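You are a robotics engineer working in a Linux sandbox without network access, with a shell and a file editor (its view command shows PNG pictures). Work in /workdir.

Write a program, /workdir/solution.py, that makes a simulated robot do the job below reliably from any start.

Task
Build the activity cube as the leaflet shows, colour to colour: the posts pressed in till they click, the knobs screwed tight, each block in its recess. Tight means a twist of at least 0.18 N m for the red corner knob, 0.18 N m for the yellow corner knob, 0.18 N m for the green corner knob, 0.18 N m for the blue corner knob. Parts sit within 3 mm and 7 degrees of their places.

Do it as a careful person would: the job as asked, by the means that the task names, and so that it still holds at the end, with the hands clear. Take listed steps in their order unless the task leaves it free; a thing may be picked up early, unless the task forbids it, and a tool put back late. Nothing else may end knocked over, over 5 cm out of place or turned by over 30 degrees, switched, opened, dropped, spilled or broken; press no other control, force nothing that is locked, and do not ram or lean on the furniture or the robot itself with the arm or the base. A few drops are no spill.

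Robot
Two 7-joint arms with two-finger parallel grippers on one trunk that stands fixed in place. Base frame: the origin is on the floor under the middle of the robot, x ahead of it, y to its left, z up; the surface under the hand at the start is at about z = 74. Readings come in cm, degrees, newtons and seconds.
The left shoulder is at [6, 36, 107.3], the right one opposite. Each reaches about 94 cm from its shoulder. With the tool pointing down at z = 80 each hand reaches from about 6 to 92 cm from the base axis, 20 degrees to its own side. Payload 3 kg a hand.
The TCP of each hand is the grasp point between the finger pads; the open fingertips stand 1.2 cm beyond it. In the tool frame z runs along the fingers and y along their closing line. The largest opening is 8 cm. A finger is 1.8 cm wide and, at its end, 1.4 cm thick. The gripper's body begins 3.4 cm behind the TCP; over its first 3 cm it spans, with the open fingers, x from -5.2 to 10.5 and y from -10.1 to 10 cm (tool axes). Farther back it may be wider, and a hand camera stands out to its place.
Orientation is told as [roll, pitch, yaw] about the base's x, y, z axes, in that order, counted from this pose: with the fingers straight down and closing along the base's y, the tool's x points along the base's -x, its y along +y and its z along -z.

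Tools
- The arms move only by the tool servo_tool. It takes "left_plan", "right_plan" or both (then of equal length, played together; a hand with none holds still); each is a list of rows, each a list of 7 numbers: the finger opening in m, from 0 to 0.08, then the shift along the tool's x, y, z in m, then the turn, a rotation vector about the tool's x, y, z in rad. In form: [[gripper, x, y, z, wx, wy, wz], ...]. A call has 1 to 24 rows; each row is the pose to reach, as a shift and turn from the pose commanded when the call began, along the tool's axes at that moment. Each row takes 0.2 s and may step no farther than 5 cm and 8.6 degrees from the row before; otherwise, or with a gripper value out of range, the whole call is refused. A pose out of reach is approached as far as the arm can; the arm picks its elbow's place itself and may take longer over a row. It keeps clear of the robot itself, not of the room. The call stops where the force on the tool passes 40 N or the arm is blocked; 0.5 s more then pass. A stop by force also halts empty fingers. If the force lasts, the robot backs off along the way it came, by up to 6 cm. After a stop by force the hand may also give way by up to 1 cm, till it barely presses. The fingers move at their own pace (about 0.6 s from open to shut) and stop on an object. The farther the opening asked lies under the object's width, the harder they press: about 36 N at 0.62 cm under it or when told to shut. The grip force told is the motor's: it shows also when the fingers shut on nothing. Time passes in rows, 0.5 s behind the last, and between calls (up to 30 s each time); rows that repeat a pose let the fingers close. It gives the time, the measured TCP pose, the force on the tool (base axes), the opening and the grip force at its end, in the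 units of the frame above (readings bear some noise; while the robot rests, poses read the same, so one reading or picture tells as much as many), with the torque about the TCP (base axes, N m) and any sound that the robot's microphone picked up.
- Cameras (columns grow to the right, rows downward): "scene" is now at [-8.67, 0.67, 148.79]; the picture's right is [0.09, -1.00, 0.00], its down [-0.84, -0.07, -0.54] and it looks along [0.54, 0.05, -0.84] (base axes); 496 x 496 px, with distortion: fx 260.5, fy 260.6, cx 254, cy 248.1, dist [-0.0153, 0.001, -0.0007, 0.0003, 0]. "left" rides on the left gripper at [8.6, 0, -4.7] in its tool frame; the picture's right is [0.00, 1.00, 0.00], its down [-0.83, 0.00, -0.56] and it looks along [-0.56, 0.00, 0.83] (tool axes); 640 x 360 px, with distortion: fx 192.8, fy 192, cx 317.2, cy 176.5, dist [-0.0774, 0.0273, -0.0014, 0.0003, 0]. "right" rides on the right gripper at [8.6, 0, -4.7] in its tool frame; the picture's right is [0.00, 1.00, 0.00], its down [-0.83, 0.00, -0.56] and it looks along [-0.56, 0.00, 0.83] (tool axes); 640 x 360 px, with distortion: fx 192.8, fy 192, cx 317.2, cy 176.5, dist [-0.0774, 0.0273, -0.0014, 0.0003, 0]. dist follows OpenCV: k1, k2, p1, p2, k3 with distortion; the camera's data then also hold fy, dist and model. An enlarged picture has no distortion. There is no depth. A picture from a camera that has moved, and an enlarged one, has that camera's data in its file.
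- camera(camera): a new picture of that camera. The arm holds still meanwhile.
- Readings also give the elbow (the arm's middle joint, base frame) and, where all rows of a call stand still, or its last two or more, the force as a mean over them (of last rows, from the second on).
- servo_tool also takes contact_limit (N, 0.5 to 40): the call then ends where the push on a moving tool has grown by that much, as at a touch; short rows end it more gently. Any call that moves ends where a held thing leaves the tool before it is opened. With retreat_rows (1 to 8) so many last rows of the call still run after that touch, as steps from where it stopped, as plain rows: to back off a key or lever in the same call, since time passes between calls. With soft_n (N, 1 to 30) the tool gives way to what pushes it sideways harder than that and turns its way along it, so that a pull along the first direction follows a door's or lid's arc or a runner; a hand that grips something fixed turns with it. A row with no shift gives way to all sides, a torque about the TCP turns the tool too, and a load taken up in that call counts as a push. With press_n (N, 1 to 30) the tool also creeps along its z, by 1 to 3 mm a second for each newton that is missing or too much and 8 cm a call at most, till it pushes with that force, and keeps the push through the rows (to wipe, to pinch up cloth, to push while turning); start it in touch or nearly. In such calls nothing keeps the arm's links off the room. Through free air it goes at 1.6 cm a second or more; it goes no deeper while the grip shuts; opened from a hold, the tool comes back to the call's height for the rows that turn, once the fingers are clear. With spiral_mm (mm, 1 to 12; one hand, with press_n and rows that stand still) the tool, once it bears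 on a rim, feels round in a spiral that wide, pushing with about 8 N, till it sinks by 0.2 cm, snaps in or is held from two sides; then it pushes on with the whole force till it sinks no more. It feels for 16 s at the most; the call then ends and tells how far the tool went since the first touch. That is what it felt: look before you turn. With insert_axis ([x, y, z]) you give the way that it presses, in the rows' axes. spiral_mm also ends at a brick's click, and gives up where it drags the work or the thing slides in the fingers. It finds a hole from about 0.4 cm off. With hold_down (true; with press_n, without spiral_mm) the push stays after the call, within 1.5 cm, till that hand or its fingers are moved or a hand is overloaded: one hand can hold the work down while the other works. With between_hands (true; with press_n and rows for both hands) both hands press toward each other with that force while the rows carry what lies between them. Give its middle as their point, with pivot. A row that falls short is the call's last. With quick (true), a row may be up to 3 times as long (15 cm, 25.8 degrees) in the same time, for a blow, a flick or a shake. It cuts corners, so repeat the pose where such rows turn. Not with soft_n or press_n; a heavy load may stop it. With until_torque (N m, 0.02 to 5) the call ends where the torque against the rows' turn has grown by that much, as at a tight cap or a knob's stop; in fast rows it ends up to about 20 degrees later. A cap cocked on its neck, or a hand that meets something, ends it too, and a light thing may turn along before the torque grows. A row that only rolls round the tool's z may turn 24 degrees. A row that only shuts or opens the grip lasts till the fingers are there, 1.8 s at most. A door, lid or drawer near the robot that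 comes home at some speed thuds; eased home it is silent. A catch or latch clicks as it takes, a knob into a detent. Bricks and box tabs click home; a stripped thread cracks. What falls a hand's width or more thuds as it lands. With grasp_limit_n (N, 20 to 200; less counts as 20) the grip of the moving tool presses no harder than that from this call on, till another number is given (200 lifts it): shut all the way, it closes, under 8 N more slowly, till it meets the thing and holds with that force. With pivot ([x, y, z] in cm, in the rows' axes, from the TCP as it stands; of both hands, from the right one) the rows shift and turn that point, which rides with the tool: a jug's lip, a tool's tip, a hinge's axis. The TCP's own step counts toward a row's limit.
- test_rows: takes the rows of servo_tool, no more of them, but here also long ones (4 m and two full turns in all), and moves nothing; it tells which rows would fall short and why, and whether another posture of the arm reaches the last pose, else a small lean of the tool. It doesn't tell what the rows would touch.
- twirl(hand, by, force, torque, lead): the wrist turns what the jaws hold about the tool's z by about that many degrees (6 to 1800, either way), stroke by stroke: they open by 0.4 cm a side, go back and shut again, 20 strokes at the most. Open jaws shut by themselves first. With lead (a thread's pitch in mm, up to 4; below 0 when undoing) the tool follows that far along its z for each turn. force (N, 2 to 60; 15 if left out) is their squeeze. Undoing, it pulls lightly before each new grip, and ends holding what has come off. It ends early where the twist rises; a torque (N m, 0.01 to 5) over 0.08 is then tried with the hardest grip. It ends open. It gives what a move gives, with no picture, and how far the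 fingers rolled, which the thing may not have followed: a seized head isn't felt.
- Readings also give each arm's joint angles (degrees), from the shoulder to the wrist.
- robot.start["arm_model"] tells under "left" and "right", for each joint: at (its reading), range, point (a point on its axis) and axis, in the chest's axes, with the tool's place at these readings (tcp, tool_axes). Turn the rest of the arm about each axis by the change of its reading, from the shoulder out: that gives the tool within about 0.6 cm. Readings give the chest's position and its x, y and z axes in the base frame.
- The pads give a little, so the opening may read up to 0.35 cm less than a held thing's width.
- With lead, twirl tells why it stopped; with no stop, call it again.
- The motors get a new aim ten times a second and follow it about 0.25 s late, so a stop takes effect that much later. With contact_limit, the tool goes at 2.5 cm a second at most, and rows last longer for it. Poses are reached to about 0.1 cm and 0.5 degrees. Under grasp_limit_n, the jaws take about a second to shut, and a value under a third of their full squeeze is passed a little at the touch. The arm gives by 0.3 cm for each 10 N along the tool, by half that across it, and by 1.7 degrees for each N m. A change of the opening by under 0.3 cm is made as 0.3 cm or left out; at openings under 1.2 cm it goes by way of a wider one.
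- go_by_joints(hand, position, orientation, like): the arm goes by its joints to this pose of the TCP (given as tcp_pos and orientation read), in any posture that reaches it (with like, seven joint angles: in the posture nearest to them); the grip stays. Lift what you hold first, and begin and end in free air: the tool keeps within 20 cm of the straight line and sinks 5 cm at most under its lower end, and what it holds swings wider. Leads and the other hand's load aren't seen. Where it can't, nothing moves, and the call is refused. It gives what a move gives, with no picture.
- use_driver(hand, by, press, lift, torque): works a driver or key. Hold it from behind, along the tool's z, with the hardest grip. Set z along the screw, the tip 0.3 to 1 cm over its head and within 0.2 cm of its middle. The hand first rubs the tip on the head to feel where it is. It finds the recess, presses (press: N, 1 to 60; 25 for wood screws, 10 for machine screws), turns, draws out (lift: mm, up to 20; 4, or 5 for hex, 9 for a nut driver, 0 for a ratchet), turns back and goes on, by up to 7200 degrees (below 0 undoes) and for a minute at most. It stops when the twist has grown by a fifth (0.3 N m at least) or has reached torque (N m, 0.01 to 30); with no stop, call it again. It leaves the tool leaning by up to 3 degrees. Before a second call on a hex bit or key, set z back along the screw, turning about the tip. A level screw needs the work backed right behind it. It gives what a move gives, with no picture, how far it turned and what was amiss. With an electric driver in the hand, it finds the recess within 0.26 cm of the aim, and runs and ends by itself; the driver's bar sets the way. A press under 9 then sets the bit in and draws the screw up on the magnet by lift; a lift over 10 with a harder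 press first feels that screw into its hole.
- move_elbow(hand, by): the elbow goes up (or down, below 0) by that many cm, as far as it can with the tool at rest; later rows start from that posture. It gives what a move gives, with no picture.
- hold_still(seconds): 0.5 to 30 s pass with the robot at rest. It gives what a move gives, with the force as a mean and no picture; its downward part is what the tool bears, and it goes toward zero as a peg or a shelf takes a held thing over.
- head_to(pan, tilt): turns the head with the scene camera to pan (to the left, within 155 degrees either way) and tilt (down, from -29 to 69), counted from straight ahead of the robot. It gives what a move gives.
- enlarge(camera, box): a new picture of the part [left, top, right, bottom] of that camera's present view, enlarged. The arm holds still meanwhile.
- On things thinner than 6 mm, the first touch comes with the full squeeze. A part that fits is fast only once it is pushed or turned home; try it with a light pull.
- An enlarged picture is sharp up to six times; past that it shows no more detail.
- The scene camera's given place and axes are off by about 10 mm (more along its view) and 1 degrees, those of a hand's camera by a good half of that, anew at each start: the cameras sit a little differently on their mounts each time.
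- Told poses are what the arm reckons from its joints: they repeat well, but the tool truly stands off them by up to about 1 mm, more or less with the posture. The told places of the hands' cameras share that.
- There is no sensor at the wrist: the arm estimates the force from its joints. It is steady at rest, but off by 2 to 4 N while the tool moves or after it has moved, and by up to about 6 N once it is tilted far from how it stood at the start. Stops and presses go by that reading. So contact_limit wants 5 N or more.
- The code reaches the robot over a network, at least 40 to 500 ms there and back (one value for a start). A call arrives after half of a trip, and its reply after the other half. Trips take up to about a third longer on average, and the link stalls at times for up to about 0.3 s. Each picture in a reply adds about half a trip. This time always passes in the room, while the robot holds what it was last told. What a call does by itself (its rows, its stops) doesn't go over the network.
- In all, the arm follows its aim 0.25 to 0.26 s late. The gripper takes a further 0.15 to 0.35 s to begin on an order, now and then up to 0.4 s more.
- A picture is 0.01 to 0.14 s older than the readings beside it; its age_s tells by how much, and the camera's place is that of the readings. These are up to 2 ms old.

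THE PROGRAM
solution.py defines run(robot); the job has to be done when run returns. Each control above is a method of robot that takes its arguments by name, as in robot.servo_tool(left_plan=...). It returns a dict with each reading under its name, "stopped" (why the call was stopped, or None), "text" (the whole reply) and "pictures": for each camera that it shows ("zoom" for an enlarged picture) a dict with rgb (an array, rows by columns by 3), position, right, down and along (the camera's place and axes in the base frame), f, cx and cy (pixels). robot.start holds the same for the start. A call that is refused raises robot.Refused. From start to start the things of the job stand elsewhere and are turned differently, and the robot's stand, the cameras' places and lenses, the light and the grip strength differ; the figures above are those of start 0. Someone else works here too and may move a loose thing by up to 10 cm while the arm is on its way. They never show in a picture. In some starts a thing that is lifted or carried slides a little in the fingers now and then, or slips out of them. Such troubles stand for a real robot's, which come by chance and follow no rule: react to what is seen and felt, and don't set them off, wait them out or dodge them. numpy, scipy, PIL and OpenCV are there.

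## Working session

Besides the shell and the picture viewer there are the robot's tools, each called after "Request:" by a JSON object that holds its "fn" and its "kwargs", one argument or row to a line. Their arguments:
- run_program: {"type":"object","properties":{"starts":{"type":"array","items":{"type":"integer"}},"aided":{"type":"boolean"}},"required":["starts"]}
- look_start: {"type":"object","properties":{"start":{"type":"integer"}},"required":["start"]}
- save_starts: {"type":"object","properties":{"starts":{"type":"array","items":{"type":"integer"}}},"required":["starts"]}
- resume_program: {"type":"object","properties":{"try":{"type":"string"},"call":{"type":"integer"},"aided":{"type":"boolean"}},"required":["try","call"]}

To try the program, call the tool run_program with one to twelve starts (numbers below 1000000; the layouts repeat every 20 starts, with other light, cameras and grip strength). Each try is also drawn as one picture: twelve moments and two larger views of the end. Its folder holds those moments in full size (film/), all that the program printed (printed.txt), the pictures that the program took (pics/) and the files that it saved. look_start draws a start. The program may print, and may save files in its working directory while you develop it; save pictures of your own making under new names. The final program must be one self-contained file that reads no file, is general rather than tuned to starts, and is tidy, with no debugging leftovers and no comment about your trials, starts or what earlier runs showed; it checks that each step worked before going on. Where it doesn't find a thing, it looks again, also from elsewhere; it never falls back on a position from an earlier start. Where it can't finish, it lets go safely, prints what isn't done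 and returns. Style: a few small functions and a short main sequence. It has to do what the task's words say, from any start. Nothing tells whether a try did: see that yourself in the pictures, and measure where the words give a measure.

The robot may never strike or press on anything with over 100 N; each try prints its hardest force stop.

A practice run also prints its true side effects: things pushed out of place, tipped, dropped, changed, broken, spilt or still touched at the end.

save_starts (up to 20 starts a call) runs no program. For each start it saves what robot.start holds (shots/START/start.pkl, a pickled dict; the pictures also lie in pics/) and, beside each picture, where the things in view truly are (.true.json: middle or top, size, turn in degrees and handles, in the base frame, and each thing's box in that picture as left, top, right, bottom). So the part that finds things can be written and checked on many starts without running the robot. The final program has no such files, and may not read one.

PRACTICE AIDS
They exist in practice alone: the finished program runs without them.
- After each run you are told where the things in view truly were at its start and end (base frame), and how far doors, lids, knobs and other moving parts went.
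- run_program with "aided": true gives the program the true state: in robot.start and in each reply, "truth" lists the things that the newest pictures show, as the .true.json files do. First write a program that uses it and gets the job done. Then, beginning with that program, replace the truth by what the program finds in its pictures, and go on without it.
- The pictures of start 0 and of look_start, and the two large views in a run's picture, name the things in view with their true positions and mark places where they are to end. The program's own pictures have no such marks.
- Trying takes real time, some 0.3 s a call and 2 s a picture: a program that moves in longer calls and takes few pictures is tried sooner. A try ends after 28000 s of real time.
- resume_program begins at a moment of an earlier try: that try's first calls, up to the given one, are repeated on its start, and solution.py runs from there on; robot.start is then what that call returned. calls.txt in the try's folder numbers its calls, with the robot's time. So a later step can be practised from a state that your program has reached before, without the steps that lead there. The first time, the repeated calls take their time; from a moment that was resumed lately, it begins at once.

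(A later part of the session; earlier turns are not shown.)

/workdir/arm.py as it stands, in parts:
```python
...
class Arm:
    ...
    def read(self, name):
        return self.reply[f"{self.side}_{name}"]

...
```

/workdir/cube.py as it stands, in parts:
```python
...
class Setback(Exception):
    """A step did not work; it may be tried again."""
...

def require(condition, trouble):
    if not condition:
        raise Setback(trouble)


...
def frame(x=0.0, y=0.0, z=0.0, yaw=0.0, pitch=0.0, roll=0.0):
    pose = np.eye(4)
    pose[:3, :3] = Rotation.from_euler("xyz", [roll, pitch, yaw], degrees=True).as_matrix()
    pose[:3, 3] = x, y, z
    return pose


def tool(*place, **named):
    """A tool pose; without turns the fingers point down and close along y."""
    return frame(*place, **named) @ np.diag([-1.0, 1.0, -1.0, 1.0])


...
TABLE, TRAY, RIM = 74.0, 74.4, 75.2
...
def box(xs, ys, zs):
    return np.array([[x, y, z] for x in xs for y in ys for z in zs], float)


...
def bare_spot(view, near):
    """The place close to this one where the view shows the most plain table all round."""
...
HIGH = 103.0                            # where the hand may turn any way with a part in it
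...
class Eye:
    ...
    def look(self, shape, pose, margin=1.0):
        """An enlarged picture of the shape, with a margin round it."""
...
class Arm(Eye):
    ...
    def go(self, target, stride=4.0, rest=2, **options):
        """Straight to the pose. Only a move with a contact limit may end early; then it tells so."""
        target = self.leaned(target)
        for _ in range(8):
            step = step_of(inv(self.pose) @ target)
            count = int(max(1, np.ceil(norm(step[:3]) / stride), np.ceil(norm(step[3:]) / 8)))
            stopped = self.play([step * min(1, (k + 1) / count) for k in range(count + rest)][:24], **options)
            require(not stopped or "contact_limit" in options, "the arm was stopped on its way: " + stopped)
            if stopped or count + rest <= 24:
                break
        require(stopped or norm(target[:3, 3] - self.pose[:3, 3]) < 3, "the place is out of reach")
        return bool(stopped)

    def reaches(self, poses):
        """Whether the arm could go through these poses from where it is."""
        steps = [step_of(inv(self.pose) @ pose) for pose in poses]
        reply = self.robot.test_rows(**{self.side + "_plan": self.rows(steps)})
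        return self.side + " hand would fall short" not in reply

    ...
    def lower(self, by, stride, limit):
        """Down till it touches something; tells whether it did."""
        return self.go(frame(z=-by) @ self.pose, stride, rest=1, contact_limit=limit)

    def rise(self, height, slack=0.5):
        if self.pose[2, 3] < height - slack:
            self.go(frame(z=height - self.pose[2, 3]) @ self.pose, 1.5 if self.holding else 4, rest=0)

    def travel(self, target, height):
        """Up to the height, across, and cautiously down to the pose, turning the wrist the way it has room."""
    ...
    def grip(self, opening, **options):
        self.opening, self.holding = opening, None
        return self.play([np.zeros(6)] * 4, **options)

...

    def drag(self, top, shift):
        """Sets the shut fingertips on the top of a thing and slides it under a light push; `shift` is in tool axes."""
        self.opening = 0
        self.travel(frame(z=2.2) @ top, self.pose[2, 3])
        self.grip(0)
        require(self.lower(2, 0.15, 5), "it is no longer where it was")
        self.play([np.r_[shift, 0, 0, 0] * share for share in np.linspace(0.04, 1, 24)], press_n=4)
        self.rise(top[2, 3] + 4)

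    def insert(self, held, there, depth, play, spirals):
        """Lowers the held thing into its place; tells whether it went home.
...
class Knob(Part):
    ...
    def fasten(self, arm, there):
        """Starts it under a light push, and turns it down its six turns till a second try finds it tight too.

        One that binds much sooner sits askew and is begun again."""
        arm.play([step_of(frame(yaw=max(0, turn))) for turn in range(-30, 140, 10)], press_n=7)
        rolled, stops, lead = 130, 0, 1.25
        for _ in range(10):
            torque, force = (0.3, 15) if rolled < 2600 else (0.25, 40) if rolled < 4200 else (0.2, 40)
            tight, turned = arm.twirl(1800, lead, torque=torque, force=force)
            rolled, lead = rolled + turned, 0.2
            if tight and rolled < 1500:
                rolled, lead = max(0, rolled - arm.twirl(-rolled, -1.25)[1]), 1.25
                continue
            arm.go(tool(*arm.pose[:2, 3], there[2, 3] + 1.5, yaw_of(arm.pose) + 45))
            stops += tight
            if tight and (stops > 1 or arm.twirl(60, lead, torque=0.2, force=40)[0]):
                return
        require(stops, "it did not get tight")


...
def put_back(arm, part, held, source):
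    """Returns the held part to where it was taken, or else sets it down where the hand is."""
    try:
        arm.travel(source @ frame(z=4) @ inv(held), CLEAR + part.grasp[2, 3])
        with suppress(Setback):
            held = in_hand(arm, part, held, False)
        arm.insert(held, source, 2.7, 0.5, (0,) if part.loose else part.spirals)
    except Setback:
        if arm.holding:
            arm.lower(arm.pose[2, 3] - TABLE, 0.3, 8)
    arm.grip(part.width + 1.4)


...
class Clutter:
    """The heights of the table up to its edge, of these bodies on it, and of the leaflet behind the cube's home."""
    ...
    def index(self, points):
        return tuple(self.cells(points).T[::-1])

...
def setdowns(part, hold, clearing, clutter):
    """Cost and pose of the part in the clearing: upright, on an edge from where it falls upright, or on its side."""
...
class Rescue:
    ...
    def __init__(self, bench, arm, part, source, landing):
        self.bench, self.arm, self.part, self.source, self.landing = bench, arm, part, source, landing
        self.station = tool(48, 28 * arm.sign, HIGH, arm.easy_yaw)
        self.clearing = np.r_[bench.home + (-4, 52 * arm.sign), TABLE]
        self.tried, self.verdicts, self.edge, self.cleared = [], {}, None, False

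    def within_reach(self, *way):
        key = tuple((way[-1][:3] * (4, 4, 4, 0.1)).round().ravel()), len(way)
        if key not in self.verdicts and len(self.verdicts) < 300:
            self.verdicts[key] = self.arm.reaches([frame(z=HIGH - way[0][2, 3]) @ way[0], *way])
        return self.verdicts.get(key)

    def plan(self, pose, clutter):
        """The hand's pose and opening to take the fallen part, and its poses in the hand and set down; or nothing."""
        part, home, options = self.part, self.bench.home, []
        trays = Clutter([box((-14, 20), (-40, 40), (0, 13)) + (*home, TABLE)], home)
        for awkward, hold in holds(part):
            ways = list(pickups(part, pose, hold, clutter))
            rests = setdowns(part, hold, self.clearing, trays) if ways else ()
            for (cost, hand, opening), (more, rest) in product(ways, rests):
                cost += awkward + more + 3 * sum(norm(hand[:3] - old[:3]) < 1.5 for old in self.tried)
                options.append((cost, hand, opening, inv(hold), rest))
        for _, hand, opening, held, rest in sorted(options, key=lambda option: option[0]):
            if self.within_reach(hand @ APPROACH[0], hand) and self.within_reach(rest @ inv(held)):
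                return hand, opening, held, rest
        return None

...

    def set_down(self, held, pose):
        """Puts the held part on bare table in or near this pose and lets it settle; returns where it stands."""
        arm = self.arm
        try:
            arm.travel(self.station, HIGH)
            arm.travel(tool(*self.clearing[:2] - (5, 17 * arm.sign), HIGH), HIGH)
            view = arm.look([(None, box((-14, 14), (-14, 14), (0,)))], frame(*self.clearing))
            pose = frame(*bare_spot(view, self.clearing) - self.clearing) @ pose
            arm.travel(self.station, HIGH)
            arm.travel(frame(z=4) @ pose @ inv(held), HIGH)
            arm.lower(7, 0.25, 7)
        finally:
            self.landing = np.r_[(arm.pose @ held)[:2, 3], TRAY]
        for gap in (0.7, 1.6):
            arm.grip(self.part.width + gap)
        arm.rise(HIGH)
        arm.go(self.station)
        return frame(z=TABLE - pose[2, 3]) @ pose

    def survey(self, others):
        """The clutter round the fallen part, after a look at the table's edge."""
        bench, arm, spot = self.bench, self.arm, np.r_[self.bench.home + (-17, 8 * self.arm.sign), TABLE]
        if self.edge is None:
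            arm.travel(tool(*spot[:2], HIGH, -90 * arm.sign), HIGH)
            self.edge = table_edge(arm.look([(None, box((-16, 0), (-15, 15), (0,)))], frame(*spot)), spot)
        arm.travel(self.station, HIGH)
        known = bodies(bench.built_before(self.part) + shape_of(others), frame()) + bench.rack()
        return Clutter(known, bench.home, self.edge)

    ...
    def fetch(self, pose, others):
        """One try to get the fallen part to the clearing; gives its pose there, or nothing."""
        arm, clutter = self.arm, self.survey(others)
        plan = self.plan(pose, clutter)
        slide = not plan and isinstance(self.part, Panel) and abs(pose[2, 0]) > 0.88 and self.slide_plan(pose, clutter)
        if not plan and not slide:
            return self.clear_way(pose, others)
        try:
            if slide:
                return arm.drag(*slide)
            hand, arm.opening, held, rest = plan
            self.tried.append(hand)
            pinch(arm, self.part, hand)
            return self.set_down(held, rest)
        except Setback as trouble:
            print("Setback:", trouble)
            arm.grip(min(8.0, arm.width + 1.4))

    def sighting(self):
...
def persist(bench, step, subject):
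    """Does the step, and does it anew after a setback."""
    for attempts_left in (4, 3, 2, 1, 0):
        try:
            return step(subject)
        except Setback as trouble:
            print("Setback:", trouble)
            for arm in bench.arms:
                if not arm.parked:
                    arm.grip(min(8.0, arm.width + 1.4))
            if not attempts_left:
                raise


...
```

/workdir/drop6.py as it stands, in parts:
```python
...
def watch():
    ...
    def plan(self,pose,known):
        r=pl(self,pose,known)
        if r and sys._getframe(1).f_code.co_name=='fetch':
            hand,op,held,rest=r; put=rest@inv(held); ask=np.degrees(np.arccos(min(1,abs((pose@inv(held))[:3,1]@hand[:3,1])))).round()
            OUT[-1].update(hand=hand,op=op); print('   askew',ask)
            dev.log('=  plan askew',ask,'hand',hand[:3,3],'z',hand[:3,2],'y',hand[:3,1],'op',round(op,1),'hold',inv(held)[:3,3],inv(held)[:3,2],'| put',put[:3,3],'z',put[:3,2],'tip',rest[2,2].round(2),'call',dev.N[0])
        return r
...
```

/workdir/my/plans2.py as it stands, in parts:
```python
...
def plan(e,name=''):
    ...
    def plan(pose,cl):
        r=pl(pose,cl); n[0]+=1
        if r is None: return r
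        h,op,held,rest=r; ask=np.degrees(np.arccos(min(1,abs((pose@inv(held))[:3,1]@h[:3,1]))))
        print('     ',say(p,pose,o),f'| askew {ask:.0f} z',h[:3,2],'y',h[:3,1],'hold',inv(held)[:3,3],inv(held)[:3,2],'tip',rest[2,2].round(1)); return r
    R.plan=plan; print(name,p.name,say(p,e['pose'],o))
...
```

```bash
cd /workdir && python - <<'EOF'
s=open('cube.py').read()
def rep(a,b,n=1):
    global s
    assert s.count(a)==n,(a,s.count(a))
    s=s.replace(a,b)
rep('''def require(condition, trouble):
    if not condition:
        raise Setback(trouble)
''','''class Stall(Setback):
    """The arm did not get to where it was sent."""


def require(condition, trouble, kind=Setback):
    if not condition:
        raise kind(trouble)
''')
rep('''"the arm was stopped on its way: " + stopped)''','''"the arm was stopped on its way: " + stopped, Stall)''')
rep('''self.pose[:3, 3]) < 3, "the place is out of reach")''','''self.pose[:3, 3]) < 3, "the place is out of reach", Stall)''')
rep('''    def drag(self, top, shift):''','''    def let_go(self):
        """Opens the fingers, after setting down what they still hold."""
        if self.holding:
            with suppress(Setback):
                self.lower(self.pose[2, 3] - TABLE, 0.3, 8)
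        self.grip(min(8.0, self.width + 1.4))

    def drag(self, top, shift):''')
rep('''require(self.lower(2, 0.15, 5), "it is no longer where it was")''','''require(self.lower(2.2, 0.15, 8), "it is no longer where it was")''')
rep('''np.linspace(0.04, 1, 24)], press_n=4)''','''np.linspace(0.04, 1, 24)], press_n=6)''')
rep('''        arm.insert(held, source, 2.7, 0.5, (0,) if part.loose else part.spirals)
    except Setback:
        if arm.holding:
            arm.lower(arm.pose[2, 3] - TABLE, 0.3, 8)
    arm.grip(part.width + 1.4)
''','''        arm.insert(held, source, 2.7, 0.5, (0,) if part.loose else part.spirals)
        arm.grip(part.width + 1.4)
    except Setback:
        arm.let_go()
''')
rep('''                if not arm.parked:
                    arm.grip(min(8.0, arm.width + 1.4))
''','''                if not arm.parked:
                    arm.let_go()
''')
rep('''        self.clearing = np.r_[bench.home + (-4, 52 * arm.sign), TABLE]
''','''        self.clearing = np.r_[bench.home + (-4, 52 * arm.sign), TABLE]
        self.trays = Clutter([box((-14, 20), (-40, 40), (0, 13)) + (*bench.home, TABLE)], bench.home)
''')
rep('''        """The hand's pose and opening to take the fallen part, and its poses in the hand and set down; or nothing."""
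        part, home, options = self.part, self.bench.home, []
        trays = Clutter([box((-14, 20), (-40, 40), (0, 13)) + (*home, TABLE)], home)
''','''        """The hand's pose and opening to take the fallen part, and its pose in the hand; or nothing."""
        part, options = self.part, []
''')
rep('''self.clearing, trays) if ways''','''self.clearing, self.trays) if ways''')
rep('''                return hand, opening, held, rest
''','''                return hand, opening, held
''')
a=s.index('    def set_down(self, held, pose):'); b=s.index('    def survey(self, others):')
s=s[:a]+'''    def touch_down(self, held, spot):
        """Lowers the held part onto the spot, in the best pose that the arm manages; gives that pose."""
        arm = self.arm
        for _, pose in sorted(setdowns(self.part, inv(held), self.clearing, self.trays), key=lambda rest: rest[0]):
            pose = frame(*spot - self.clearing) @ pose
            hand = pose @ inv(held)
            self.withdraw()
            if arm.reaches([frame(z=HIGH - hand[2, 3]) @ hand, hand]):
                with suppress(Stall):
                    arm.travel(frame(z=4) @ hand, HIGH)
                    arm.lower(7, 0.25, 7)
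                    return pose
        raise Setback("the arm finds no way to set it down")

    def set_down(self, held):
        """Puts the held part on bare table and lets it settle; returns where it stands."""
        arm = self.arm
        try:
            self.withdraw()
            arm.go(tool(*self.clearing[:2] - (5, 17 * arm.sign), HIGH))
            view = arm.look([(None, box((-14, 14), (-14, 14), (0,)))], frame(*self.clearing))
            pose = self.touch_down(held, bare_spot(view, self.clearing))
        finally:
            self.landing = np.r_[(arm.pose @ held)[:2, 3], TRAY]
        for gap in (0.7, 1.6):
            arm.grip(self.part.width + gap)
        self.withdraw()
        return frame(z=TABLE - pose[2, 3]) @ pose

'''+s[b:]
rep('''    def within_reach(self, *way):''','''    def withdraw(self):
        """Up, as far as the arm gets, and to the station from which all ways are planned."""
        with suppress(Stall):
            self.arm.rise(HIGH)
        self.arm.travel(self.station, TABLE)

    def within_reach(self, *way):''')
rep('''        arm.travel(self.station, HIGH)
        known =''','''        self.withdraw()
        known =''')
rep('''            hand, arm.opening, held, rest = plan
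''','''            hand, arm.opening, held = plan
''')
rep('''            return self.set_down(held, rest)
        except Setback as trouble:
            print("Setback:", trouble)
            arm.grip(min(8.0, arm.width + 1.4))
''','''            return self.set_down(held)
        except Setback as trouble:
            print("Setback:", trouble)
            arm.let_go()
''')
rep('''        for _ in range(8):
            if sighting:''','''        for _ in range(10):
            if sighting:''')
open('cube.py','w').write(s)
d=open('drop6.py').read()
d=d.replace("hand,op,held,rest=r; put=rest@inv(held); ask","hand,op,held=r; ask").replace(",'| put',put[:3,3],'z',put[:3,2],'tip',rest[2,2].round(2),'call'",",'call'").replace('SALT=1','SALT=2')
open('drop6.py','w').write(d)
p=open('my/plans2.py').read()
p=p.replace("h,op,held,rest=r","h,op,held=r").replace(",'tip',rest[2,2].round(1)","")
open('my/plans2.py','w').write(p)
EOF
awk 'length>120' cube.py; python my/unused.py cube.py; python my/plans2.py 056_4:0 056_1:7 2>&1 | cut -c1-200
```

```text
unused def run
unused arg trim change
unused arg trim bumped
unused arg footing views
unused arg footing landing
unused arg fasten arm
unused arg fasten there
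unused arg footing landing
unused arg footing views
unused arg added_to model
unused arg footing landing
unused attr stand 731
unused attr stand 732
056_4:0 purple panel mid [-15.5  11.6  75.4] z 74.1 76.7 slope 14
      mid [-22.4  11.6  74.3] z 74.0 74.6 slope 0 | askew 52 z [ 0.5 -0.4 -0.8] y [-0.4  0.7 -0.6] hold [0.  4.7 7. ] [-0.  -0.8 -0.6]
      drag [-7.  0.  0.] yaw 50 [ 0.  0. -1.] plans 2 cpu 4
056_1:7 purple panel mid [-21.7  12.2  74.3] z 74.0 74.6 slope 0
      mid [-22.4  11.5  74.3] z 74.0 74.6 slope 0 | askew 50 z [ 0.3 -0.6 -0.8] y [-0.4  0.7 -0.6] hold [0.  3.8 7.3] [-0.  -0.9 -0.5]
      drag [-0.7 -0.7  0. ] yaw 50 [ 0.  0. -1.] plans 5 cpu 8
```

```bash
cd /workdir && sed -i 's/        self.arm.travel(self.station, TABLE)/        self.arm.travel(self.station, CLEAR)/' cube.py && sed -i 's/^PLANS=.*/PLANS=[{5:1,7:-1},{4:1},{4:-1},{6:-1,7:1},{6:1,7:-1},{6:-1},{7:-1},{6:-1,7:-1}]; SALT=2/' drop6.py && cp cube.py my/cube_v9d.py && printf "import sys; sys.path.insert(0,'/workdir')\nfrom drop6 import run\n" > solution.py
```

```text
(no output)
```

Request:
{"fn": "run_program", "kwargs": {
  "starts": [13,14,15,16,17,18,19,20,21,22,23,24]
}}

```text
start 13: the program ran to its end; ended at 1213 s after 489 calls; force stops 0; side effects: wj star panel on the floor; picture: runs/057_start13/film.png
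truly, at the start (base frame, cm): cube base middle [61.5, 8.9, 75.0], turned -96.0 degrees; orange sun panel middle [64.6, -14.2, 78.6], turned -90.0 degrees; purple star panel middle [52.2, -14.2, 78.6], turned -90.0 degrees; teal raindrop panel middle [70.8, -14.2, 78.6], turned -90.0 degrees; pink heart panel middle [58.4, -14.2, 78.6], turned -90.0 degrees; cube lid middle [64.7, 35.6, 76.4], turned -88.0 degrees; red round block middle [50.8, 32.3, 75.9], turned -88.0 degrees; blue square block middle [50.5, 43.9, 75.9], turned -88.0 degrees; green triangle block middle [50.4, 38.6, 75.9], turned -58.0 degrees; yellow hexagon block middle [51.0, 26.5, 75.9], turned -88.0 degrees; red corner post middle [58.4, -24.7, 80.4], turned -90.0 degrees; red corner knob middle [64.6, -30.5, 75.4], turned -135.0 degrees; yellow corner post middle [70.8, -24.7, 80.4], turned -90.0 degrees; yellow corner knob middle [52.2, -30.5, 75.4], turned -135.0 degrees; green corner post middle [52.2, -24.7, 80.4], turned -90.0 degrees; green corner knob middle [70.8, -30.5, 75.4], turned -135.0 degrees
truly, at the end (base frame, cm): cube base middle [57.0, 9.4, 75.0], turned -95.0 degrees; orange sun panel middle [64.6, -14.2, 78.6], turned -90.0 degrees; purple star panel middle [52.4, -34.3, 2.7], turned -90.0 degrees; teal raindrop panel middle [63.8, 8.8, 80.2], turned -95.0 degrees; pink heart panel middle [57.5, 16.2, 80.2], turned 175.0 degrees; cube lid middle [64.7, 35.6, 76.4], turned -88.0 degrees; red round block middle [50.8, 32.3, 75.9], turned -88.0 degrees; blue square block middle [50.5, 43.9, 75.9], turned -88.0 degrees; green triangle block middle [50.4, 38.6, 75.9], turned -58.0 degrees; yellow hexagon block middle [51.0, 26.5, 75.9], turned -88.0 degrees; red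 corner post middle [50.8, 16.7, 80.9], turned -95.0 degrees; red corner knob middle [64.6, -30.5, 75.4], turned -135.0 degrees; yellow corner post middle [49.6, 3.2, 80.9], turned -95.0 degrees; yellow corner knob middle [52.2, -30.5, 75.4], turned -135.0 degrees; green corner post middle [63.2, 2.0, 80.9], turned -95.0 degrees; green corner knob middle [68.7, -28.3, 75.4], turned -135.0 degrees
purple panel -1
  #0 [-15.9  11.1  75.3] sl 12 0.9
   slide [-7.  0.]
  #1 [-20.1  11.1  74.3] sl 0 0.7
   slide [-2.5  0. ]
  #2 [-22.6  11.1  74.3] sl 0 0.7
   askew 50.0
925 teal panel Setback: the fingers did not close on it
  #3 [-21.9  11.   74.3] sl 0 0.8
   slide [-1.  0.]
  #4 [-22.9  10.9  74.3] sl 0 0.7
   askew 50.0
1189 teal panel Setback: the fingers did not close on it
END purple panel it is not to be seen
cpu 250

start 14: the program ran to its end; ended at 1273 s after 636 calls; force stops 0; side effects: none; picture: runs/057_start14/film.png
truly, at the start (base frame, cm): cube base middle [59.0, 4.2, 75.0], turned -90.0 degrees; orange sun panel middle [61.0, -17.8, 78.6], turned -90.0 degrees; purple star panel middle [48.6, -17.8, 78.6], turned -90.0 degrees; teal raindrop panel middle [67.2, -17.8, 78.6], turned -90.0 degrees; pink heart panel middle [54.8, -17.8, 78.6], turned -90.0 degrees; cube lid middle [61.5, 30.8, 76.4], turned -90.0 degrees; red round block middle [47.6, 27.9, 75.9], turned -90.0 degrees; blue square block middle [47.6, 39.5, 75.9], turned -90.0 degrees; green triangle block middle [47.3, 34.1, 75.9], turned -60.0 degrees; yellow hexagon block middle [47.6, 22.1, 75.9], turned -90.0 degrees; red corner post middle [54.8, -28.3, 80.4], turned -90.0 degrees; red corner knob middle [61.0, -34.1, 75.4], turned -135.0 degrees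; yellow corner post middle [67.2, -28.3, 80.4], turned -90.0 degrees; yellow corner knob middle [48.6, -34.1, 75.4], turned -135.0 degrees; green corner post middle [48.6, -28.3, 80.4], turned -90.0 degrees; green corner knob middle [67.2, -34.1, 75.4], turned -135.0 degrees
truly, at the end (base frame, cm): cube base middle [59.0, 4.3, 75.0], turned -90.0 degrees; orange sun panel middle [52.2, 4.3, 80.2], turned -90.0 degrees; purple star panel middle [58.9, -2.5, 80.2], turned 0.0 degrees; teal raindrop panel middle [65.8, 4.3, 80.2], turned -90.0 degrees; pink heart panel middle [58.9, 11.1, 80.2], turned -180.0 degrees; cube lid middle [61.5, 30.8, 76.4], turned -90.0 degrees; red round block middle [47.6, 27.9, 75.9], turned -90.0 degrees; blue square block middle [47.6, 39.5, 75.9], turned -90.0 degrees; green triangle block middle [47.3, 34.1, 75.9], turned -60.0 degrees; yellow hexagon block middle [47.6, 22.1, 75.9], turned -90.0 degrees; red corner post middle [52.2, 11.1, 80.9], turned -90.0 degrees; red corner knob middle [60.9, -34.1, 75.4], turned -135.0 degrees; yellow corner post middle [52.2, -2.5, 80.9], turned -90.0 degrees; yellow corner knob middle [48.5, -34.1, 75.4], turned -135.0 degrees; green corner post middle [65.8, -2.5, 80.9], turned -90.0 degrees; green corner knob middle [67.1, -34.0, 75.4], turned -135.0 degrees
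purple panel -1
  #0 [-16.1  10.8  75.3] sl 13 0.8
   slide [-6.5  0. ]
  #1 [-21.3  10.6  74.3] sl 0 0.7
   slide [-1.5  0. ]
  #2 [-22.7  10.6  74.3] sl 0 0.7
   askew 50.0
  #3 [ -1.9 -13.8  74.3] sl 0 0.7
   slide [-20.5   0. ]
  #4 [-22.3 -13.8  74.3] sl 0 0.7
   askew 50.0
  installed
orange panel -1
  #5 [-1.5 10.7 76.9] sl 34 0.8
   askew 30.0
  installed
cpu 229

start 15: the program ran to its end; ended at 1025 s after 520 calls; force stops 0; side effects: none; picture: runs/057_start15/film.png
truly, at the start (base frame, cm): cube base middle [59.0, 11.3, 75.0], turned -90.0 degrees; orange sun panel middle [61.0, -10.7, 78.6], turned -90.0 degrees; purple star panel middle [48.6, -10.7, 78.6], turned -90.0 degrees; teal raindrop panel middle [67.2, -10.7, 78.6], turned -90.0 degrees; pink heart panel middle [54.8, -10.7, 78.6], turned -90.0 degrees; cube lid middle [61.5, 37.8, 76.4], turned -90.0 degrees; red round block middle [47.6, 34.9, 75.9], turned -90.0 degrees; blue square block middle [47.6, 46.5, 75.9], turned -90.0 degrees; green triangle block middle [47.3, 41.2, 75.9], turned -60.0 degrees; yellow hexagon block middle [47.6, 29.1, 75.9], turned -90.0 degrees; red corner post middle [54.8, -21.2, 80.4], turned -90.0 degrees; red corner knob middle [61.0, -27.0, 75.4], turned -135.0 degrees; yellow corner post middle [67.2, -21.2, 80.4], turned -90.0 degrees; yellow corner knob middle [48.6, -27.0, 75.4], turned -135.0 degrees; green corner post middle [48.6, -21.2, 80.4], turned -90.0 degrees; green corner knob middle [67.2, -27.0, 75.4], turned -135.0 degrees
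truly, at the end (base frame, cm): cube base middle [54.3, 11.3, 75.0], turned -90.0 degrees; orange sun panel middle [47.5, 11.3, 80.2], turned 90.0 degrees; purple star panel middle [54.3, 4.6, 80.2], turned 180.0 degrees; teal raindrop panel middle [61.0, 11.2, 80.2], turned -90.0 degrees; pink heart panel middle [54.3, 18.1, 80.2], turned 180.0 degrees; cube lid middle [61.5, 37.8, 76.4], turned -90.0 degrees; red round block middle [47.6, 34.9, 75.9], turned -90.0 degrees; blue square block middle [47.6, 46.5, 75.9], turned -90.0 degrees; green triangle block middle [47.3, 41.2, 75.9], turned -60.0 degrees; yellow hexagon block middle [47.6, 29.1, 75.9], turned -90.0 degrees; red corner post middle [47.5, 18.1, 80.9], turned -90.0 degrees; red corner knob middle [58.4, -23.0, 75.4], turned -129.0 degrees; yellow corner post middle [47.4, 4.5, 80.9], turned -90.0 degrees; yellow corner knob middle [46.0, -24.2, 75.4], turned -129.0 degrees; green corner post middle [61.0, 4.5, 80.9], turned -90.0 degrees; green corner knob middle [64.6, -22.4, 75.4], turned -129.0 degrees
orange panel -1
  #0 [-4.4 11.6 77.3] sl 0 0.6
   slide [-6.  0.]
  #1 [-8.8 12.3 77.3] sl 1 0.7
   slide [-1.5  0. ]
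  #2 [-10.   12.4  77. ] sl 19 0.8
   askew 50.0
  #3 [ -2.9 -17.2  78.1] sl 90 0.4
  installed
cpu 183

start 16: the program ran to its end; ended at 733 s after 427 calls; force stops 0; side effects: none; picture: runs/057_start16/film.png
truly, at the start (base frame, cm): cube base middle [62.1, 1.2, 75.0], turned -93.0 degrees; orange sun panel middle [64.6, -21.3, 78.6], turned -90.0 degrees; purple star panel middle [52.2, -21.3, 78.6], turned -90.0 degrees; teal raindrop panel middle [70.8, -21.3, 78.6], turned -90.0 degrees; pink heart panel middle [58.4, -21.3, 78.6], turned -90.0 degrees; cube lid middle [65.0, 27.2, 76.4], turned -90.0 degrees; red round block middle [51.1, 24.3, 75.9], turned -90.0 degrees; blue square block middle [51.1, 35.9, 75.9], turned -90.0 degrees; green triangle block middle [50.9, 30.6, 75.9], turned -60.0 degrees; yellow hexagon block middle [51.1, 18.5, 75.9], turned -90.0 degrees; red corner post middle [58.4, -31.8, 80.4], turned -90.0 degrees; red corner knob middle [64.6, -37.6, 75.4], turned -135.0 degrees; yellow corner post middle [70.8, -31.8, 80.4], turned -90.0 degrees; yellow corner knob middle [52.2, -37.6, 75.4], turned -135.0 degrees; green corner post middle [52.2, -31.8, 80.4], turned -90.0 degrees; green corner knob middle [70.8, -37.6, 75.4], turned -135.0 degrees
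truly, at the end (base frame, cm): cube base middle [62.2, 1.2, 75.0], turned -93.0 degrees; orange sun panel middle [55.4, 1.5, 80.2], turned -93.0 degrees; purple star panel middle [61.9, -5.6, 80.2], turned 177.0 degrees; teal raindrop panel middle [69.0, 0.8, 80.2], turned -93.0 degrees; pink heart panel middle [62.4, 7.9, 80.2], turned -3.0 degrees; cube lid middle [65.0, 27.2, 76.4], turned -90.0 degrees; red round block middle [51.1, 24.3, 75.9], turned -90.0 degrees; blue square block middle [51.1, 35.9, 75.9], turned -90.0 degrees; green triangle block middle [50.9, 30.6, 75.9], turned -60.0 degrees; yellow hexagon block middle [51.1, 18.5, 75.9], turned -90.0 degrees; red corner post middle [55.7, 8.3, 80.9], turned -93.0 degrees; red corner knob middle [59.1, -35.2, 75.4], turned -136.0 degrees; yellow corner post middle [55.0, -5.2, 80.9], turned -93.0 degrees; yellow corner knob middle [46.7, -34.9, 75.4], turned -136.0 degrees; green corner post middle [68.6, -6.0, 80.9], turned -93.0 degrees; green corner knob middle [65.3, -35.4, 75.4], turned -136.0 degrees
pink panel -1
  #0 [-6.  12.  79.6] sl 42 0.7
   askew 10.0
364 red post Setback: the fingers bumped into something
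  #1 [-5.6 12.  79.6] sl 42 0.8
   askew 42.0
  installed
cpu 76

start 17: the program ran to its end; ended at 791 s after 369 calls; force stops 0; side effects: none; picture: runs/057_start17/film.png
truly, at the start (base frame, cm): cube base middle [62.5, 7.8, 75.0], turned -90.0 degrees; orange sun panel middle [64.6, -14.2, 78.6], turned -90.0 degrees; purple star panel middle [52.2, -14.2, 78.6], turned -90.0 degrees; teal raindrop panel middle [70.8, -14.2, 78.6], turned -90.0 degrees; pink heart panel middle [58.4, -14.2, 78.6], turned -90.0 degrees; cube lid middle [64.4, 34.9, 76.4], turned -90.0 degrees; red round block middle [50.5, 31.8, 75.9], turned -90.0 degrees; blue square block middle [50.4, 43.4, 75.9], turned -90.0 degrees; green triangle block middle [50.2, 38.1, 75.9], turned -60.0 degrees; yellow hexagon block middle [50.5, 26.0, 75.9], turned -90.0 degrees; red corner post middle [58.4, -24.7, 80.4], turned -90.0 degrees; red corner knob middle [64.6, -30.5, 75.4], turned -135.0 degrees; yellow corner post middle [70.8, -24.7, 80.4], turned -90.0 degrees; yellow corner knob middle [52.2, -30.5, 75.4], turned -135.0 degrees; green corner post middle [52.2, -24.7, 80.4], turned -90.0 degrees; green corner knob middle [70.8, -30.5, 75.4], turned -135.0 degrees
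truly, at the end (base frame, cm): cube base middle [57.7, 7.9, 75.0], turned -90.0 degrees; orange sun panel middle [42.2, -14.1, 78.2], turned -89.0 degrees; purple star panel middle [50.2, -15.1, 78.6], turned -84.0 degrees; teal raindrop panel middle [77.1, -10.7, 75.1], turned -68.0 degrees; pink heart panel middle [57.7, 14.7, 80.2], turned -180.0 degrees; cube lid middle [64.4, 34.9, 76.4], turned -90.0 degrees; red round block middle [50.5, 31.8, 75.9], turned -90.0 degrees; blue square block middle [50.4, 43.4, 75.9], turned -90.0 degrees; green triangle block middle [50.2, 38.1, 75.9], turned -60.0 degrees; yellow hexagon block middle [50.5, 26.0, 75.9], turned -90.0 degrees; red corner post middle [50.9, 14.7, 80.9], turned -90.0 degrees; red corner knob middle [64.0, -30.2, 75.4], turned -130.0 degrees; yellow corner post middle [50.9, 1.1, 80.9], turned -90.0 degrees; yellow corner knob middle [51.7, -31.3, 75.4], turned -129.0 degrees; green corner post middle [64.5, 1.1, 80.9], turned -90.0 degrees; green corner knob middle [70.2, -29.7, 75.4], turned -130.0 degrees
teal panel 1
  #0 [13.  10.9 76.1] sl 24 0.7
   cleared
  #1 [13.  10.9 76.1] sl 24 0.7
   slide [-0.6  1.4]
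  #2 [13.1 12.2 75.9] sl 23 0.7
   askew 50.0
707 pink panel Setback: the fingers did not close on it
  #3 [15.7 14.1 75.1] sl 8 0.7
END teal panel the hand finds no way to it
cpu 133

start 18: the program ran to its end; ended at 503 s after 303 calls; force stops 0; side effects: none; picture: runs/057_start18/film.png
truly, at the start (base frame, cm): cube base middle [59.0, 4.3, 75.0], turned -90.0 degrees; orange sun panel middle [61.0, -17.8, 78.6], turned -90.0 degrees; purple star panel middle [48.6, -17.8, 78.6], turned -90.0 degrees; teal raindrop panel middle [67.2, -17.8, 78.6], turned -90.0 degrees; pink heart panel middle [54.8, -17.8, 78.6], turned -90.0 degrees; cube lid middle [61.5, 30.8, 76.4], turned -90.0 degrees; red round block middle [47.6, 27.9, 75.9], turned -90.0 degrees; blue square block middle [47.6, 39.5, 75.9], turned -90.0 degrees; green triangle block middle [47.3, 34.1, 75.9], turned -60.0 degrees; yellow hexagon block middle [47.6, 22.1, 75.9], turned -90.0 degrees; red corner post middle [54.8, -28.3, 80.4], turned -90.0 degrees; red corner knob middle [61.0, -34.1, 75.4], turned -135.0 degrees; yellow corner post middle [67.2, -28.3, 80.4], turned -90.0 degrees; yellow corner knob middle [48.6, -34.1, 75.4], turned -135.0 degrees; green corner post middle [48.6, -28.3, 80.4], turned -90.0 degrees; green corner knob middle [67.2, -34.1, 75.4], turned -135.0 degrees
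truly, at the end (base frame, cm): cube base middle [58.9, 4.3, 75.0], turned -90.0 degrees; orange sun panel middle [61.0, -17.8, 78.6], turned -90.0 degrees; purple star panel middle [42.2, -16.0, 75.3], turned -87.0 degrees; teal raindrop panel middle [65.7, 4.3, 80.2], turned -90.0 degrees; pink heart panel middle [59.0, 11.2, 80.2], turned 180.0 degrees; cube lid middle [61.5, 30.8, 76.4], turned -90.0 degrees; red round block middle [47.6, 27.9, 75.9], turned -90.0 degrees; blue square block middle [47.6, 39.5, 75.9], turned -90.0 degrees; green triangle block middle [47.3, 34.1, 75.9], turned -60.0 degrees; yellow hexagon block middle [47.6, 22.1, 75.9], turned -90.0 degrees; red corner post middle [52.1, 11.1, 80.9], turned -90.0 degrees; red corner knob middle [61.0, -34.1, 75.4], turned -135.0 degrees; yellow corner post middle [52.1, -2.5, 80.9], turned -90.0 degrees; yellow corner knob middle [48.6, -34.1, 75.4], turned -135.0 degrees; green corner post middle [65.7, -2.5, 80.9], turned -90.0 degrees; green corner knob middle [67.2, -34.1, 75.4], turned -135.0 degrees
purple panel -1
  #0 [-15.8  12.2  75.3] sl 13 0.8
END purple panel the place is out of reach
cpu 59

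start 19: the program ran to its end; ended at 1122 s after 499 calls; force stops 0; side effects: none; picture: runs/057_start19/film.png
truly, at the start (base frame, cm): cube base middle [59.0, 4.3, 75.0], turned -90.0 degrees; orange sun panel middle [61.0, -17.8, 78.6], turned -90.0 degrees; purple star panel middle [48.6, -17.8, 78.6], turned -90.0 degrees; teal raindrop panel middle [67.2, -17.8, 78.6], turned -90.0 degrees; pink heart panel middle [54.8, -17.8, 78.6], turned -90.0 degrees; cube lid middle [61.5, 30.8, 76.4], turned -90.0 degrees; red round block middle [47.6, 27.9, 75.9], turned -90.0 degrees; blue square block middle [47.6, 39.5, 75.9], turned -90.0 degrees; green triangle block middle [47.3, 34.1, 75.9], turned -60.0 degrees; yellow hexagon block middle [47.6, 22.1, 75.9], turned -90.0 degrees; red corner post middle [54.8, -28.3, 80.4], turned -90.0 degrees; red corner knob middle [61.0, -34.1, 75.4], turned -135.0 degrees; yellow corner post middle [67.2, -28.3, 80.4], turned -90.0 degrees; yellow corner knob middle [48.6, -34.1, 75.4], turned -135.0 degrees; green corner post middle [48.6, -28.3, 80.4], turned -90.0 degrees; green corner knob middle [67.2, -34.1, 75.4], turned -135.0 degrees
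truly, at the end (base frame, cm): cube base middle [59.0, 4.4, 75.0], turned -90.0 degrees; orange sun panel middle [-1.3, -21.8, 4.9], turned -111.0 degrees; purple star panel middle [20.4, 2.3, 4.9], turned -85.0 degrees; teal raindrop panel middle [65.8, 4.4, 80.2], turned 90.0 degrees; pink heart panel middle [58.9, 11.2, 80.2], turned 180.0 degrees; cube lid middle [61.5, 30.8, 76.4], turned -90.0 degrees; red round block middle [47.6, 27.9, 75.9], turned -90.0 degrees; blue square block middle [47.6, 39.5, 75.9], turned -90.0 degrees; green triangle block middle [47.3, 34.1, 75.9], turned -60.0 degrees; yellow hexagon block middle [47.6, 22.1, 75.9], turned -90.0 degrees; red corner post middle [52.2, 11.2, 80.9], turned -90.0 degrees; red corner knob middle [60.5, -34.4, 75.4], turned -132.0 degrees; yellow corner post middle [52.2, -2.4, 80.9], turned -90.0 degrees; yellow corner knob middle [48.2, -35.1, 75.4], turned -132.0 degrees; green corner post middle [65.8, -2.4, 80.9], turned -90.0 degrees; green corner knob middle [66.7, -34.1, 75.4], turned -132.0 degrees
388 teal panel Setback: it slipped out of the fingers
  #0 [12.8 10.7 76.1] sl 23 0.8
   cleared
  #1 [12.8 10.7 76.1] sl 23 0.8
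   askew 40.0
  #2 [ -1.7 -18.9  80. ] sl 90 0.9
   askew 0.0
purple panel -1
  #3 [-17.2   9.6  75.4] sl 8 0.8
   slide [-5.5  0. ]
  #4 [-21.9   9.7  74.9] sl 0 0.7
   askew 50.0
1057 teal panel Setback: the fingers bumped into something
END purple panel it cannot be made out where it fell
cpu 216

start 20: the program ran to its end; ended at 405 s after 263 calls; force stops 0; side effects: none; picture: runs/057_start20/film.png
truly, at the start (base frame, cm): cube base middle [44.6, 6.8, 75.0], turned -90.0 degrees; orange sun panel middle [46.9, -17.8, 78.6], turned -90.0 degrees; purple star panel middle [34.5, -17.8, 78.6], turned -90.0 degrees; teal raindrop panel middle [53.1, -17.8, 78.6], turned -90.0 degrees; pink heart panel middle [40.7, -17.8, 78.6], turned -90.0 degrees; cube lid middle [47.2, 33.3, 76.4], turned -92.0 degrees; red round block middle [33.2, 30.8, 75.9], turned -92.0 degrees; blue square block middle [33.5, 42.4, 75.9], turned -92.0 degrees; green triangle block middle [33.1, 37.1, 75.9], turned -62.0 degrees; yellow hexagon block middle [33.0, 25.0, 75.9], turned -92.0 degrees; red corner post middle [40.7, -28.3, 80.4], turned -90.0 degrees; red corner knob middle [46.9, -34.1, 75.4], turned -135.0 degrees; yellow corner post middle [53.1, -28.3, 80.4], turned -90.0 degrees; yellow corner knob middle [34.5, -34.1, 75.4], turned -135.0 degrees; green corner post middle [34.5, -28.3, 80.4], turned -90.0 degrees; green corner knob middle [53.1, -34.1, 75.4], turned -135.0 degrees
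truly, at the end (base frame, cm): cube base middle [44.6, 6.8, 75.0], turned -90.0 degrees; orange sun panel middle [46.9, -17.8, 78.6], turned -90.0 degrees; purple star panel middle [34.5, -17.8, 78.6], turned -90.0 degrees; teal raindrop panel middle [56.8, -19.3, 76.2], turned -79.0 degrees; pink heart panel middle [44.6, 13.6, 80.2], turned 180.0 degrees; cube lid middle [47.2, 33.3, 76.4], turned -92.0 degrees; red round block middle [33.2, 30.8, 75.9], turned -92.0 degrees; blue square block middle [33.5, 42.4, 75.9], turned -92.0 degrees; green triangle block middle [33.1, 37.1, 75.9], turned -62.0 degrees; yellow hexagon block middle [33.0, 25.0, 75.9], turned -92.0 degrees; red corner post middle [37.8, 13.6, 80.9], turned -90.0 degrees; red corner knob middle [46.9, -34.1, 75.4], turned -135.0 degrees; yellow corner post middle [37.8, 0.0, 80.9], turned -90.0 degrees; yellow corner knob middle [34.5, -34.1, 75.4], turned -135.0 degrees; green corner post middle [51.4, 0.0, 80.9], turned -90.0 degrees; green corner knob middle [53.1, -34.1, 75.4], turned -135.0 degrees
teal panel 1
  #0 [13.   8.9 76.2] sl 21 0.9
END teal panel it is no longer where it was
cpu 43

start 21: the program ran to its end; ended at 1226 s after 524 calls; force stops 0; side effects: none; picture: runs/057_start21/film.png
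truly, at the start (base frame, cm): cube base middle [55.0, 2.1, 75.0], turned -86.0 degrees; orange sun panel middle [56.8, -20.9, 78.6], turned -90.0 degrees; purple star panel middle [44.4, -20.9, 78.6], turned -90.0 degrees; teal raindrop panel middle [63.0, -20.9, 78.6], turned -90.0 degrees; pink heart panel middle [50.6, -20.9, 78.6], turned -90.0 degrees; cube lid middle [57.9, 29.0, 76.4], turned -90.0 degrees; red round block middle [44.0, 26.2, 75.9], turned -90.0 degrees; blue square block middle [44.0, 37.8, 75.9], turned -90.0 degrees; green triangle block middle [43.7, 32.5, 75.9], turned -60.0 degrees; yellow hexagon block middle [43.9, 20.4, 75.9], turned -90.0 degrees; red corner post middle [50.6, -31.4, 80.4], turned -90.0 degrees; red corner knob middle [56.8, -37.2, 75.4], turned -135.0 degrees; yellow corner post middle [63.0, -31.4, 80.4], turned -90.0 degrees; yellow corner knob middle [44.4, -37.2, 75.4], turned -135.0 degrees; green corner post middle [44.4, -31.4, 80.4], turned -90.0 degrees; green corner knob middle [63.0, -37.2, 75.4], turned -135.0 degrees
truly, at the end (base frame, cm): cube base middle [54.9, 2.1, 75.0], turned -86.0 degrees; orange sun panel middle [54.9, -20.6, 78.6], turned -86.0 degrees; purple star panel middle [43.6, -20.5, 77.3], turned -79.0 degrees; teal raindrop panel middle [61.8, 2.5, 80.2], turned -86.0 degrees; pink heart panel middle [54.5, 8.9, 80.2], turned -176.0 degrees; cube lid middle [57.9, 29.0, 76.4], turned -90.0 degrees; red round block middle [44.0, 26.2, 75.9], turned -90.0 degrees; blue square block middle [44.0, 37.8, 75.9], turned -90.0 degrees; green triangle block middle [43.7, 32.5, 75.9], turned -60.0 degrees; yellow hexagon block middle [43.9, 20.4, 75.9], turned -90.0 degrees; red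 corner post middle [47.7, 8.4, 80.9], turned -86.0 degrees; red corner knob middle [56.0, -36.9, 75.4], turned -131.0 degrees; yellow corner post middle [48.7, -5.2, 80.9], turned -86.0 degrees; yellow corner knob middle [43.6, -37.8, 75.4], turned -131.0 degrees; green corner post middle [62.2, -4.2, 80.9], turned -86.0 degrees; green corner knob middle [62.2, -36.5, 75.4], turned -131.0 degrees
purple panel 1
  #0 [-3.3 11.4 77.3] sl 0 0.7
   slide [-7.5  0. ]
  #1 [-8.  11.4 77.3] sl 0 0.8
   slide [-2.8 -1.1]
  #2 [-10.8  10.3  77.3] sl 0 0.8
   askew 52.0
698 teal panel Setback: the place is out of reach
  #3 [-10.7  10.3  77.3] sl 0 0.8
   askew 52.0
772 teal panel Setback: the fingers bumped into something
  #4 [-10.7  10.3  77.3] sl 0 0.8
   askew 52.0
843 teal panel Setback: the fingers bumped into something
  #5 [-10.4  10.2  77.3] sl 0 0.8
   askew 52.0
914 teal panel Setback: the fingers bumped into something
  #6 [-10.2  10.1  77.3] sl 0 0.8
   askew 52.0
983 teal panel Setback: the fingers bumped into something
  #7 [-9.9  9.9 77.3] sl 0 0.8
   slide [-1.5  0. ]
  #8 [-11.2   9.9  77.3] sl 0 0.9
   askew 52.0
1151 teal panel Setback: the fingers did not close on it
  #9 [-10.3  11.   77.3] sl 0 0.7
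   askew 52.0
1224 teal panel Setback: the fingers bumped into something
END purple panel it cannot be stood up
cpu 258

start 22: the program ran to its end; ended at 524 s after 265 calls; force stops 0; side effects: none; picture: runs/057_start22/film.png
truly, at the start (base frame, cm): cube base middle [55.4, 7.8, 75.0], turned -90.0 degrees; orange sun panel middle [57.5, -14.2, 78.6], turned -90.0 degrees; purple star panel middle [45.1, -14.2, 78.6], turned -90.0 degrees; teal raindrop panel middle [63.7, -14.2, 78.6], turned -90.0 degrees; pink heart panel middle [51.3, -14.2, 78.6], turned -90.0 degrees; cube lid middle [58.0, 34.3, 76.4], turned -90.0 degrees; red round block middle [44.1, 31.4, 75.9], turned -90.0 degrees; blue square block middle [44.1, 43.0, 75.9], turned -90.0 degrees; green triangle block middle [43.8, 37.7, 75.9], turned -60.0 degrees; yellow hexagon block middle [44.1, 25.6, 75.9], turned -90.0 degrees; red corner post middle [51.3, -24.7, 80.4], turned -90.0 degrees; red corner knob middle [57.5, -30.5, 75.4], turned -135.0 degrees; yellow corner post middle [63.7, -24.7, 80.4], turned -90.0 degrees; yellow corner knob middle [45.1, -30.5, 75.4], turned -135.0 degrees; green corner post middle [45.1, -24.7, 80.4], turned -90.0 degrees; green corner knob middle [63.7, -30.5, 75.4], turned -135.0 degrees
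truly, at the end (base frame, cm): cube base middle [55.4, 7.8, 75.0], turned -90.0 degrees; orange sun panel middle [58.8, -14.3, 78.6], turned -91.0 degrees; purple star panel middle [46.2, -14.0, 78.6], turned -91.0 degrees; teal raindrop panel middle [64.8, -14.4, 78.6], turned -91.0 degrees; pink heart panel middle [56.0, -13.0, 78.0], turned -91.0 degrees; cube lid middle [58.0, 34.3, 76.4], turned -90.0 degrees; red round block middle [44.1, 31.4, 75.9], turned -90.0 degrees; blue square block middle [44.1, 43.0, 75.9], turned -90.0 degrees; green triangle block middle [43.8, 37.7, 75.9], turned -60.0 degrees; yellow hexagon block middle [44.1, 25.6, 75.9], turned -90.0 degrees; red corner post middle [48.6, 14.6, 80.9], turned -90.0 degrees; red corner knob middle [58.3, -30.6, 75.4], turned -136.0 degrees; yellow corner post middle [48.6, 1.0, 80.9], turned -90.0 degrees; yellow corner knob middle [45.9, -30.3, 75.4], turned -136.0 degrees; green corner post middle [62.2, 1.0, 80.9], turned -90.0 degrees; green corner knob middle [64.5, -30.7, 75.4], turned -136.0 degrees
pink panel 1
  #0 [ 0.4 11.8 78. ] sl 56 0.7
END pink panel the fingers find no room beside it
cpu 44

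start 23: the program ran to its end; ended at 1156 s after 509 calls; force stops 0; side effects: none; picture: runs/057_start23/film.png
truly, at the start (base frame, cm): cube base middle [62.2, 3.9, 75.0], turned -91.0 degrees; orange sun panel middle [64.6, -21.3, 78.6], turned -90.0 degrees; purple star panel middle [52.2, -21.3, 78.6], turned -90.0 degrees; teal raindrop panel middle [70.8, -21.3, 78.6], turned -90.0 degrees; pink heart panel middle [58.4, -21.3, 78.6], turned -90.0 degrees; cube lid middle [64.8, 30.1, 76.4], turned -90.0 degrees; red round block middle [50.8, 27.3, 75.9], turned -90.0 degrees; blue square block middle [50.9, 38.9, 75.9], turned -90.0 degrees; green triangle block middle [50.6, 33.5, 75.9], turned -60.0 degrees; yellow hexagon block middle [50.8, 21.5, 75.9], turned -90.0 degrees; red corner post middle [58.4, -31.8, 80.4], turned -90.0 degrees; red corner knob middle [64.6, -37.6, 75.4], turned -135.0 degrees; yellow corner post middle [70.8, -31.8, 80.4], turned -90.0 degrees; yellow corner knob middle [52.2, -37.6, 75.4], turned -135.0 degrees; green corner post middle [52.2, -31.8, 80.4], turned -90.0 degrees; green corner knob middle [70.8, -37.6, 75.4], turned -135.0 degrees
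truly, at the end (base frame, cm): cube base middle [60.9, 3.9, 75.0], turned -91.0 degrees; orange sun panel middle [54.0, 4.0, 80.2], turned -91.0 degrees; purple star panel middle [60.8, -3.0, 80.2], turned 179.0 degrees; teal raindrop panel middle [67.7, 3.7, 80.2], turned -91.0 degrees; pink heart panel middle [61.0, 10.6, 80.2], turned 179.0 degrees; cube lid middle [64.8, 30.1, 76.4], turned -90.0 degrees; red round block middle [50.8, 27.3, 75.9], turned -90.0 degrees; blue square block middle [50.9, 38.9, 75.9], turned -90.0 degrees; green triangle block middle [50.6, 33.5, 75.9], turned -60.0 degrees; yellow hexagon block middle [50.8, 21.5, 75.9], turned -90.0 degrees; red corner post middle [54.2, 10.8, 80.9], turned -91.0 degrees; red corner knob middle [59.0, -40.1, 75.4], turned -127.0 degrees; yellow corner post middle [53.9, -2.8, 80.9], turned -91.0 degrees; yellow corner knob middle [46.7, -41.8, 75.4], turned -127.0 degrees; green corner post middle [67.5, -3.0, 80.9], turned -91.0 degrees; green corner knob middle [65.1, -39.2, 75.4], turned -127.0 degrees
orange panel -1
  #0 [-3.6 11.1 77.3] sl 0 0.6
   slide [-7.5  0. ]
  #1 [-9.9 11.4 77.3] sl 0 0.6
   slide [-1.5  0. ]
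  #2 [-10.6  11.4  77.3] sl 1 0.6
   askew 52.0
910 purple panel Setback: the fingers did not close on it
  #3 [-13.    8.2  77. ] sl 19 0.4
   askew 50.0
  installed
cpu 182

start 24: the program ran to its end; ended at 551 s after 298 calls; force stops 0; side effects: none; picture: runs/057_start24/film.png
truly, at the start (base frame, cm): cube base middle [59.0, -2.8, 75.0], turned -90.0 degrees; orange sun panel middle [60.2, -24.5, 78.6], turned -90.0 degrees; purple star panel middle [47.8, -24.6, 78.6], turned -90.0 degrees; teal raindrop panel middle [66.4, -24.5, 78.6], turned -90.0 degrees; pink heart panel middle [54.0, -24.6, 78.6], turned -90.0 degrees; cube lid middle [61.5, 26.3, 76.4], turned -94.0 degrees; red round block middle [47.4, 24.3, 75.9], turned -94.0 degrees; blue square block middle [48.2, 35.9, 75.9], turned -94.0 degrees; green triangle block middle [47.6, 30.6, 75.9], turned -64.0 degrees; yellow hexagon block middle [47.0, 18.5, 75.9], turned -94.0 degrees; red corner post middle [54.1, -35.1, 80.4], turned -90.0 degrees; red corner knob middle [60.3, -40.8, 75.4], turned -135.0 degrees; yellow corner post middle [66.5, -35.0, 80.4], turned -90.0 degrees; yellow corner knob middle [47.9, -40.9, 75.4], turned -135.0 degrees; green corner post middle [47.9, -35.1, 80.4], turned -90.0 degrees; green corner knob middle [66.5, -40.8, 75.4], turned -135.0 degrees
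truly, at the end (base frame, cm): cube base middle [59.0, -2.8, 75.0], turned -90.0 degrees; orange sun panel middle [38.5, -24.6, 78.2], turned -89.0 degrees; purple star panel middle [47.8, -24.6, 78.6], turned -90.0 degrees; teal raindrop panel middle [71.5, -24.0, 75.9], turned -90.0 degrees; pink heart panel middle [59.1, 4.0, 80.2], turned 180.0 degrees; cube lid middle [61.5, 26.3, 76.4], turned -94.0 degrees; red round block middle [47.4, 24.3, 75.9], turned -94.0 degrees; blue square block middle [48.2, 35.9, 75.9], turned -94.0 degrees; green triangle block middle [47.6, 30.6, 75.9], turned -64.0 degrees; yellow hexagon block middle [47.0, 18.5, 75.9], turned -94.0 degrees; red corner post middle [52.2, 4.0, 80.9], turned -90.0 degrees; red corner knob middle [60.3, -40.8, 75.4], turned -135.0 degrees; yellow corner post middle [52.2, -9.6, 80.9], turned -90.0 degrees; yellow corner knob middle [47.9, -40.9, 75.4], turned -135.0 degrees; green corner post middle [65.8, -9.6, 80.9], turned -90.0 degrees; green corner knob middle [66.5, -40.8, 75.4], turned -135.0 degrees
teal panel 1
  #0 [14.3 11.  75.9] sl 15 0.7
   cleared
  #1 [14.3 11.1 75.9] sl 15 0.7
END teal panel the hand finds no way to it
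cpu 67
```

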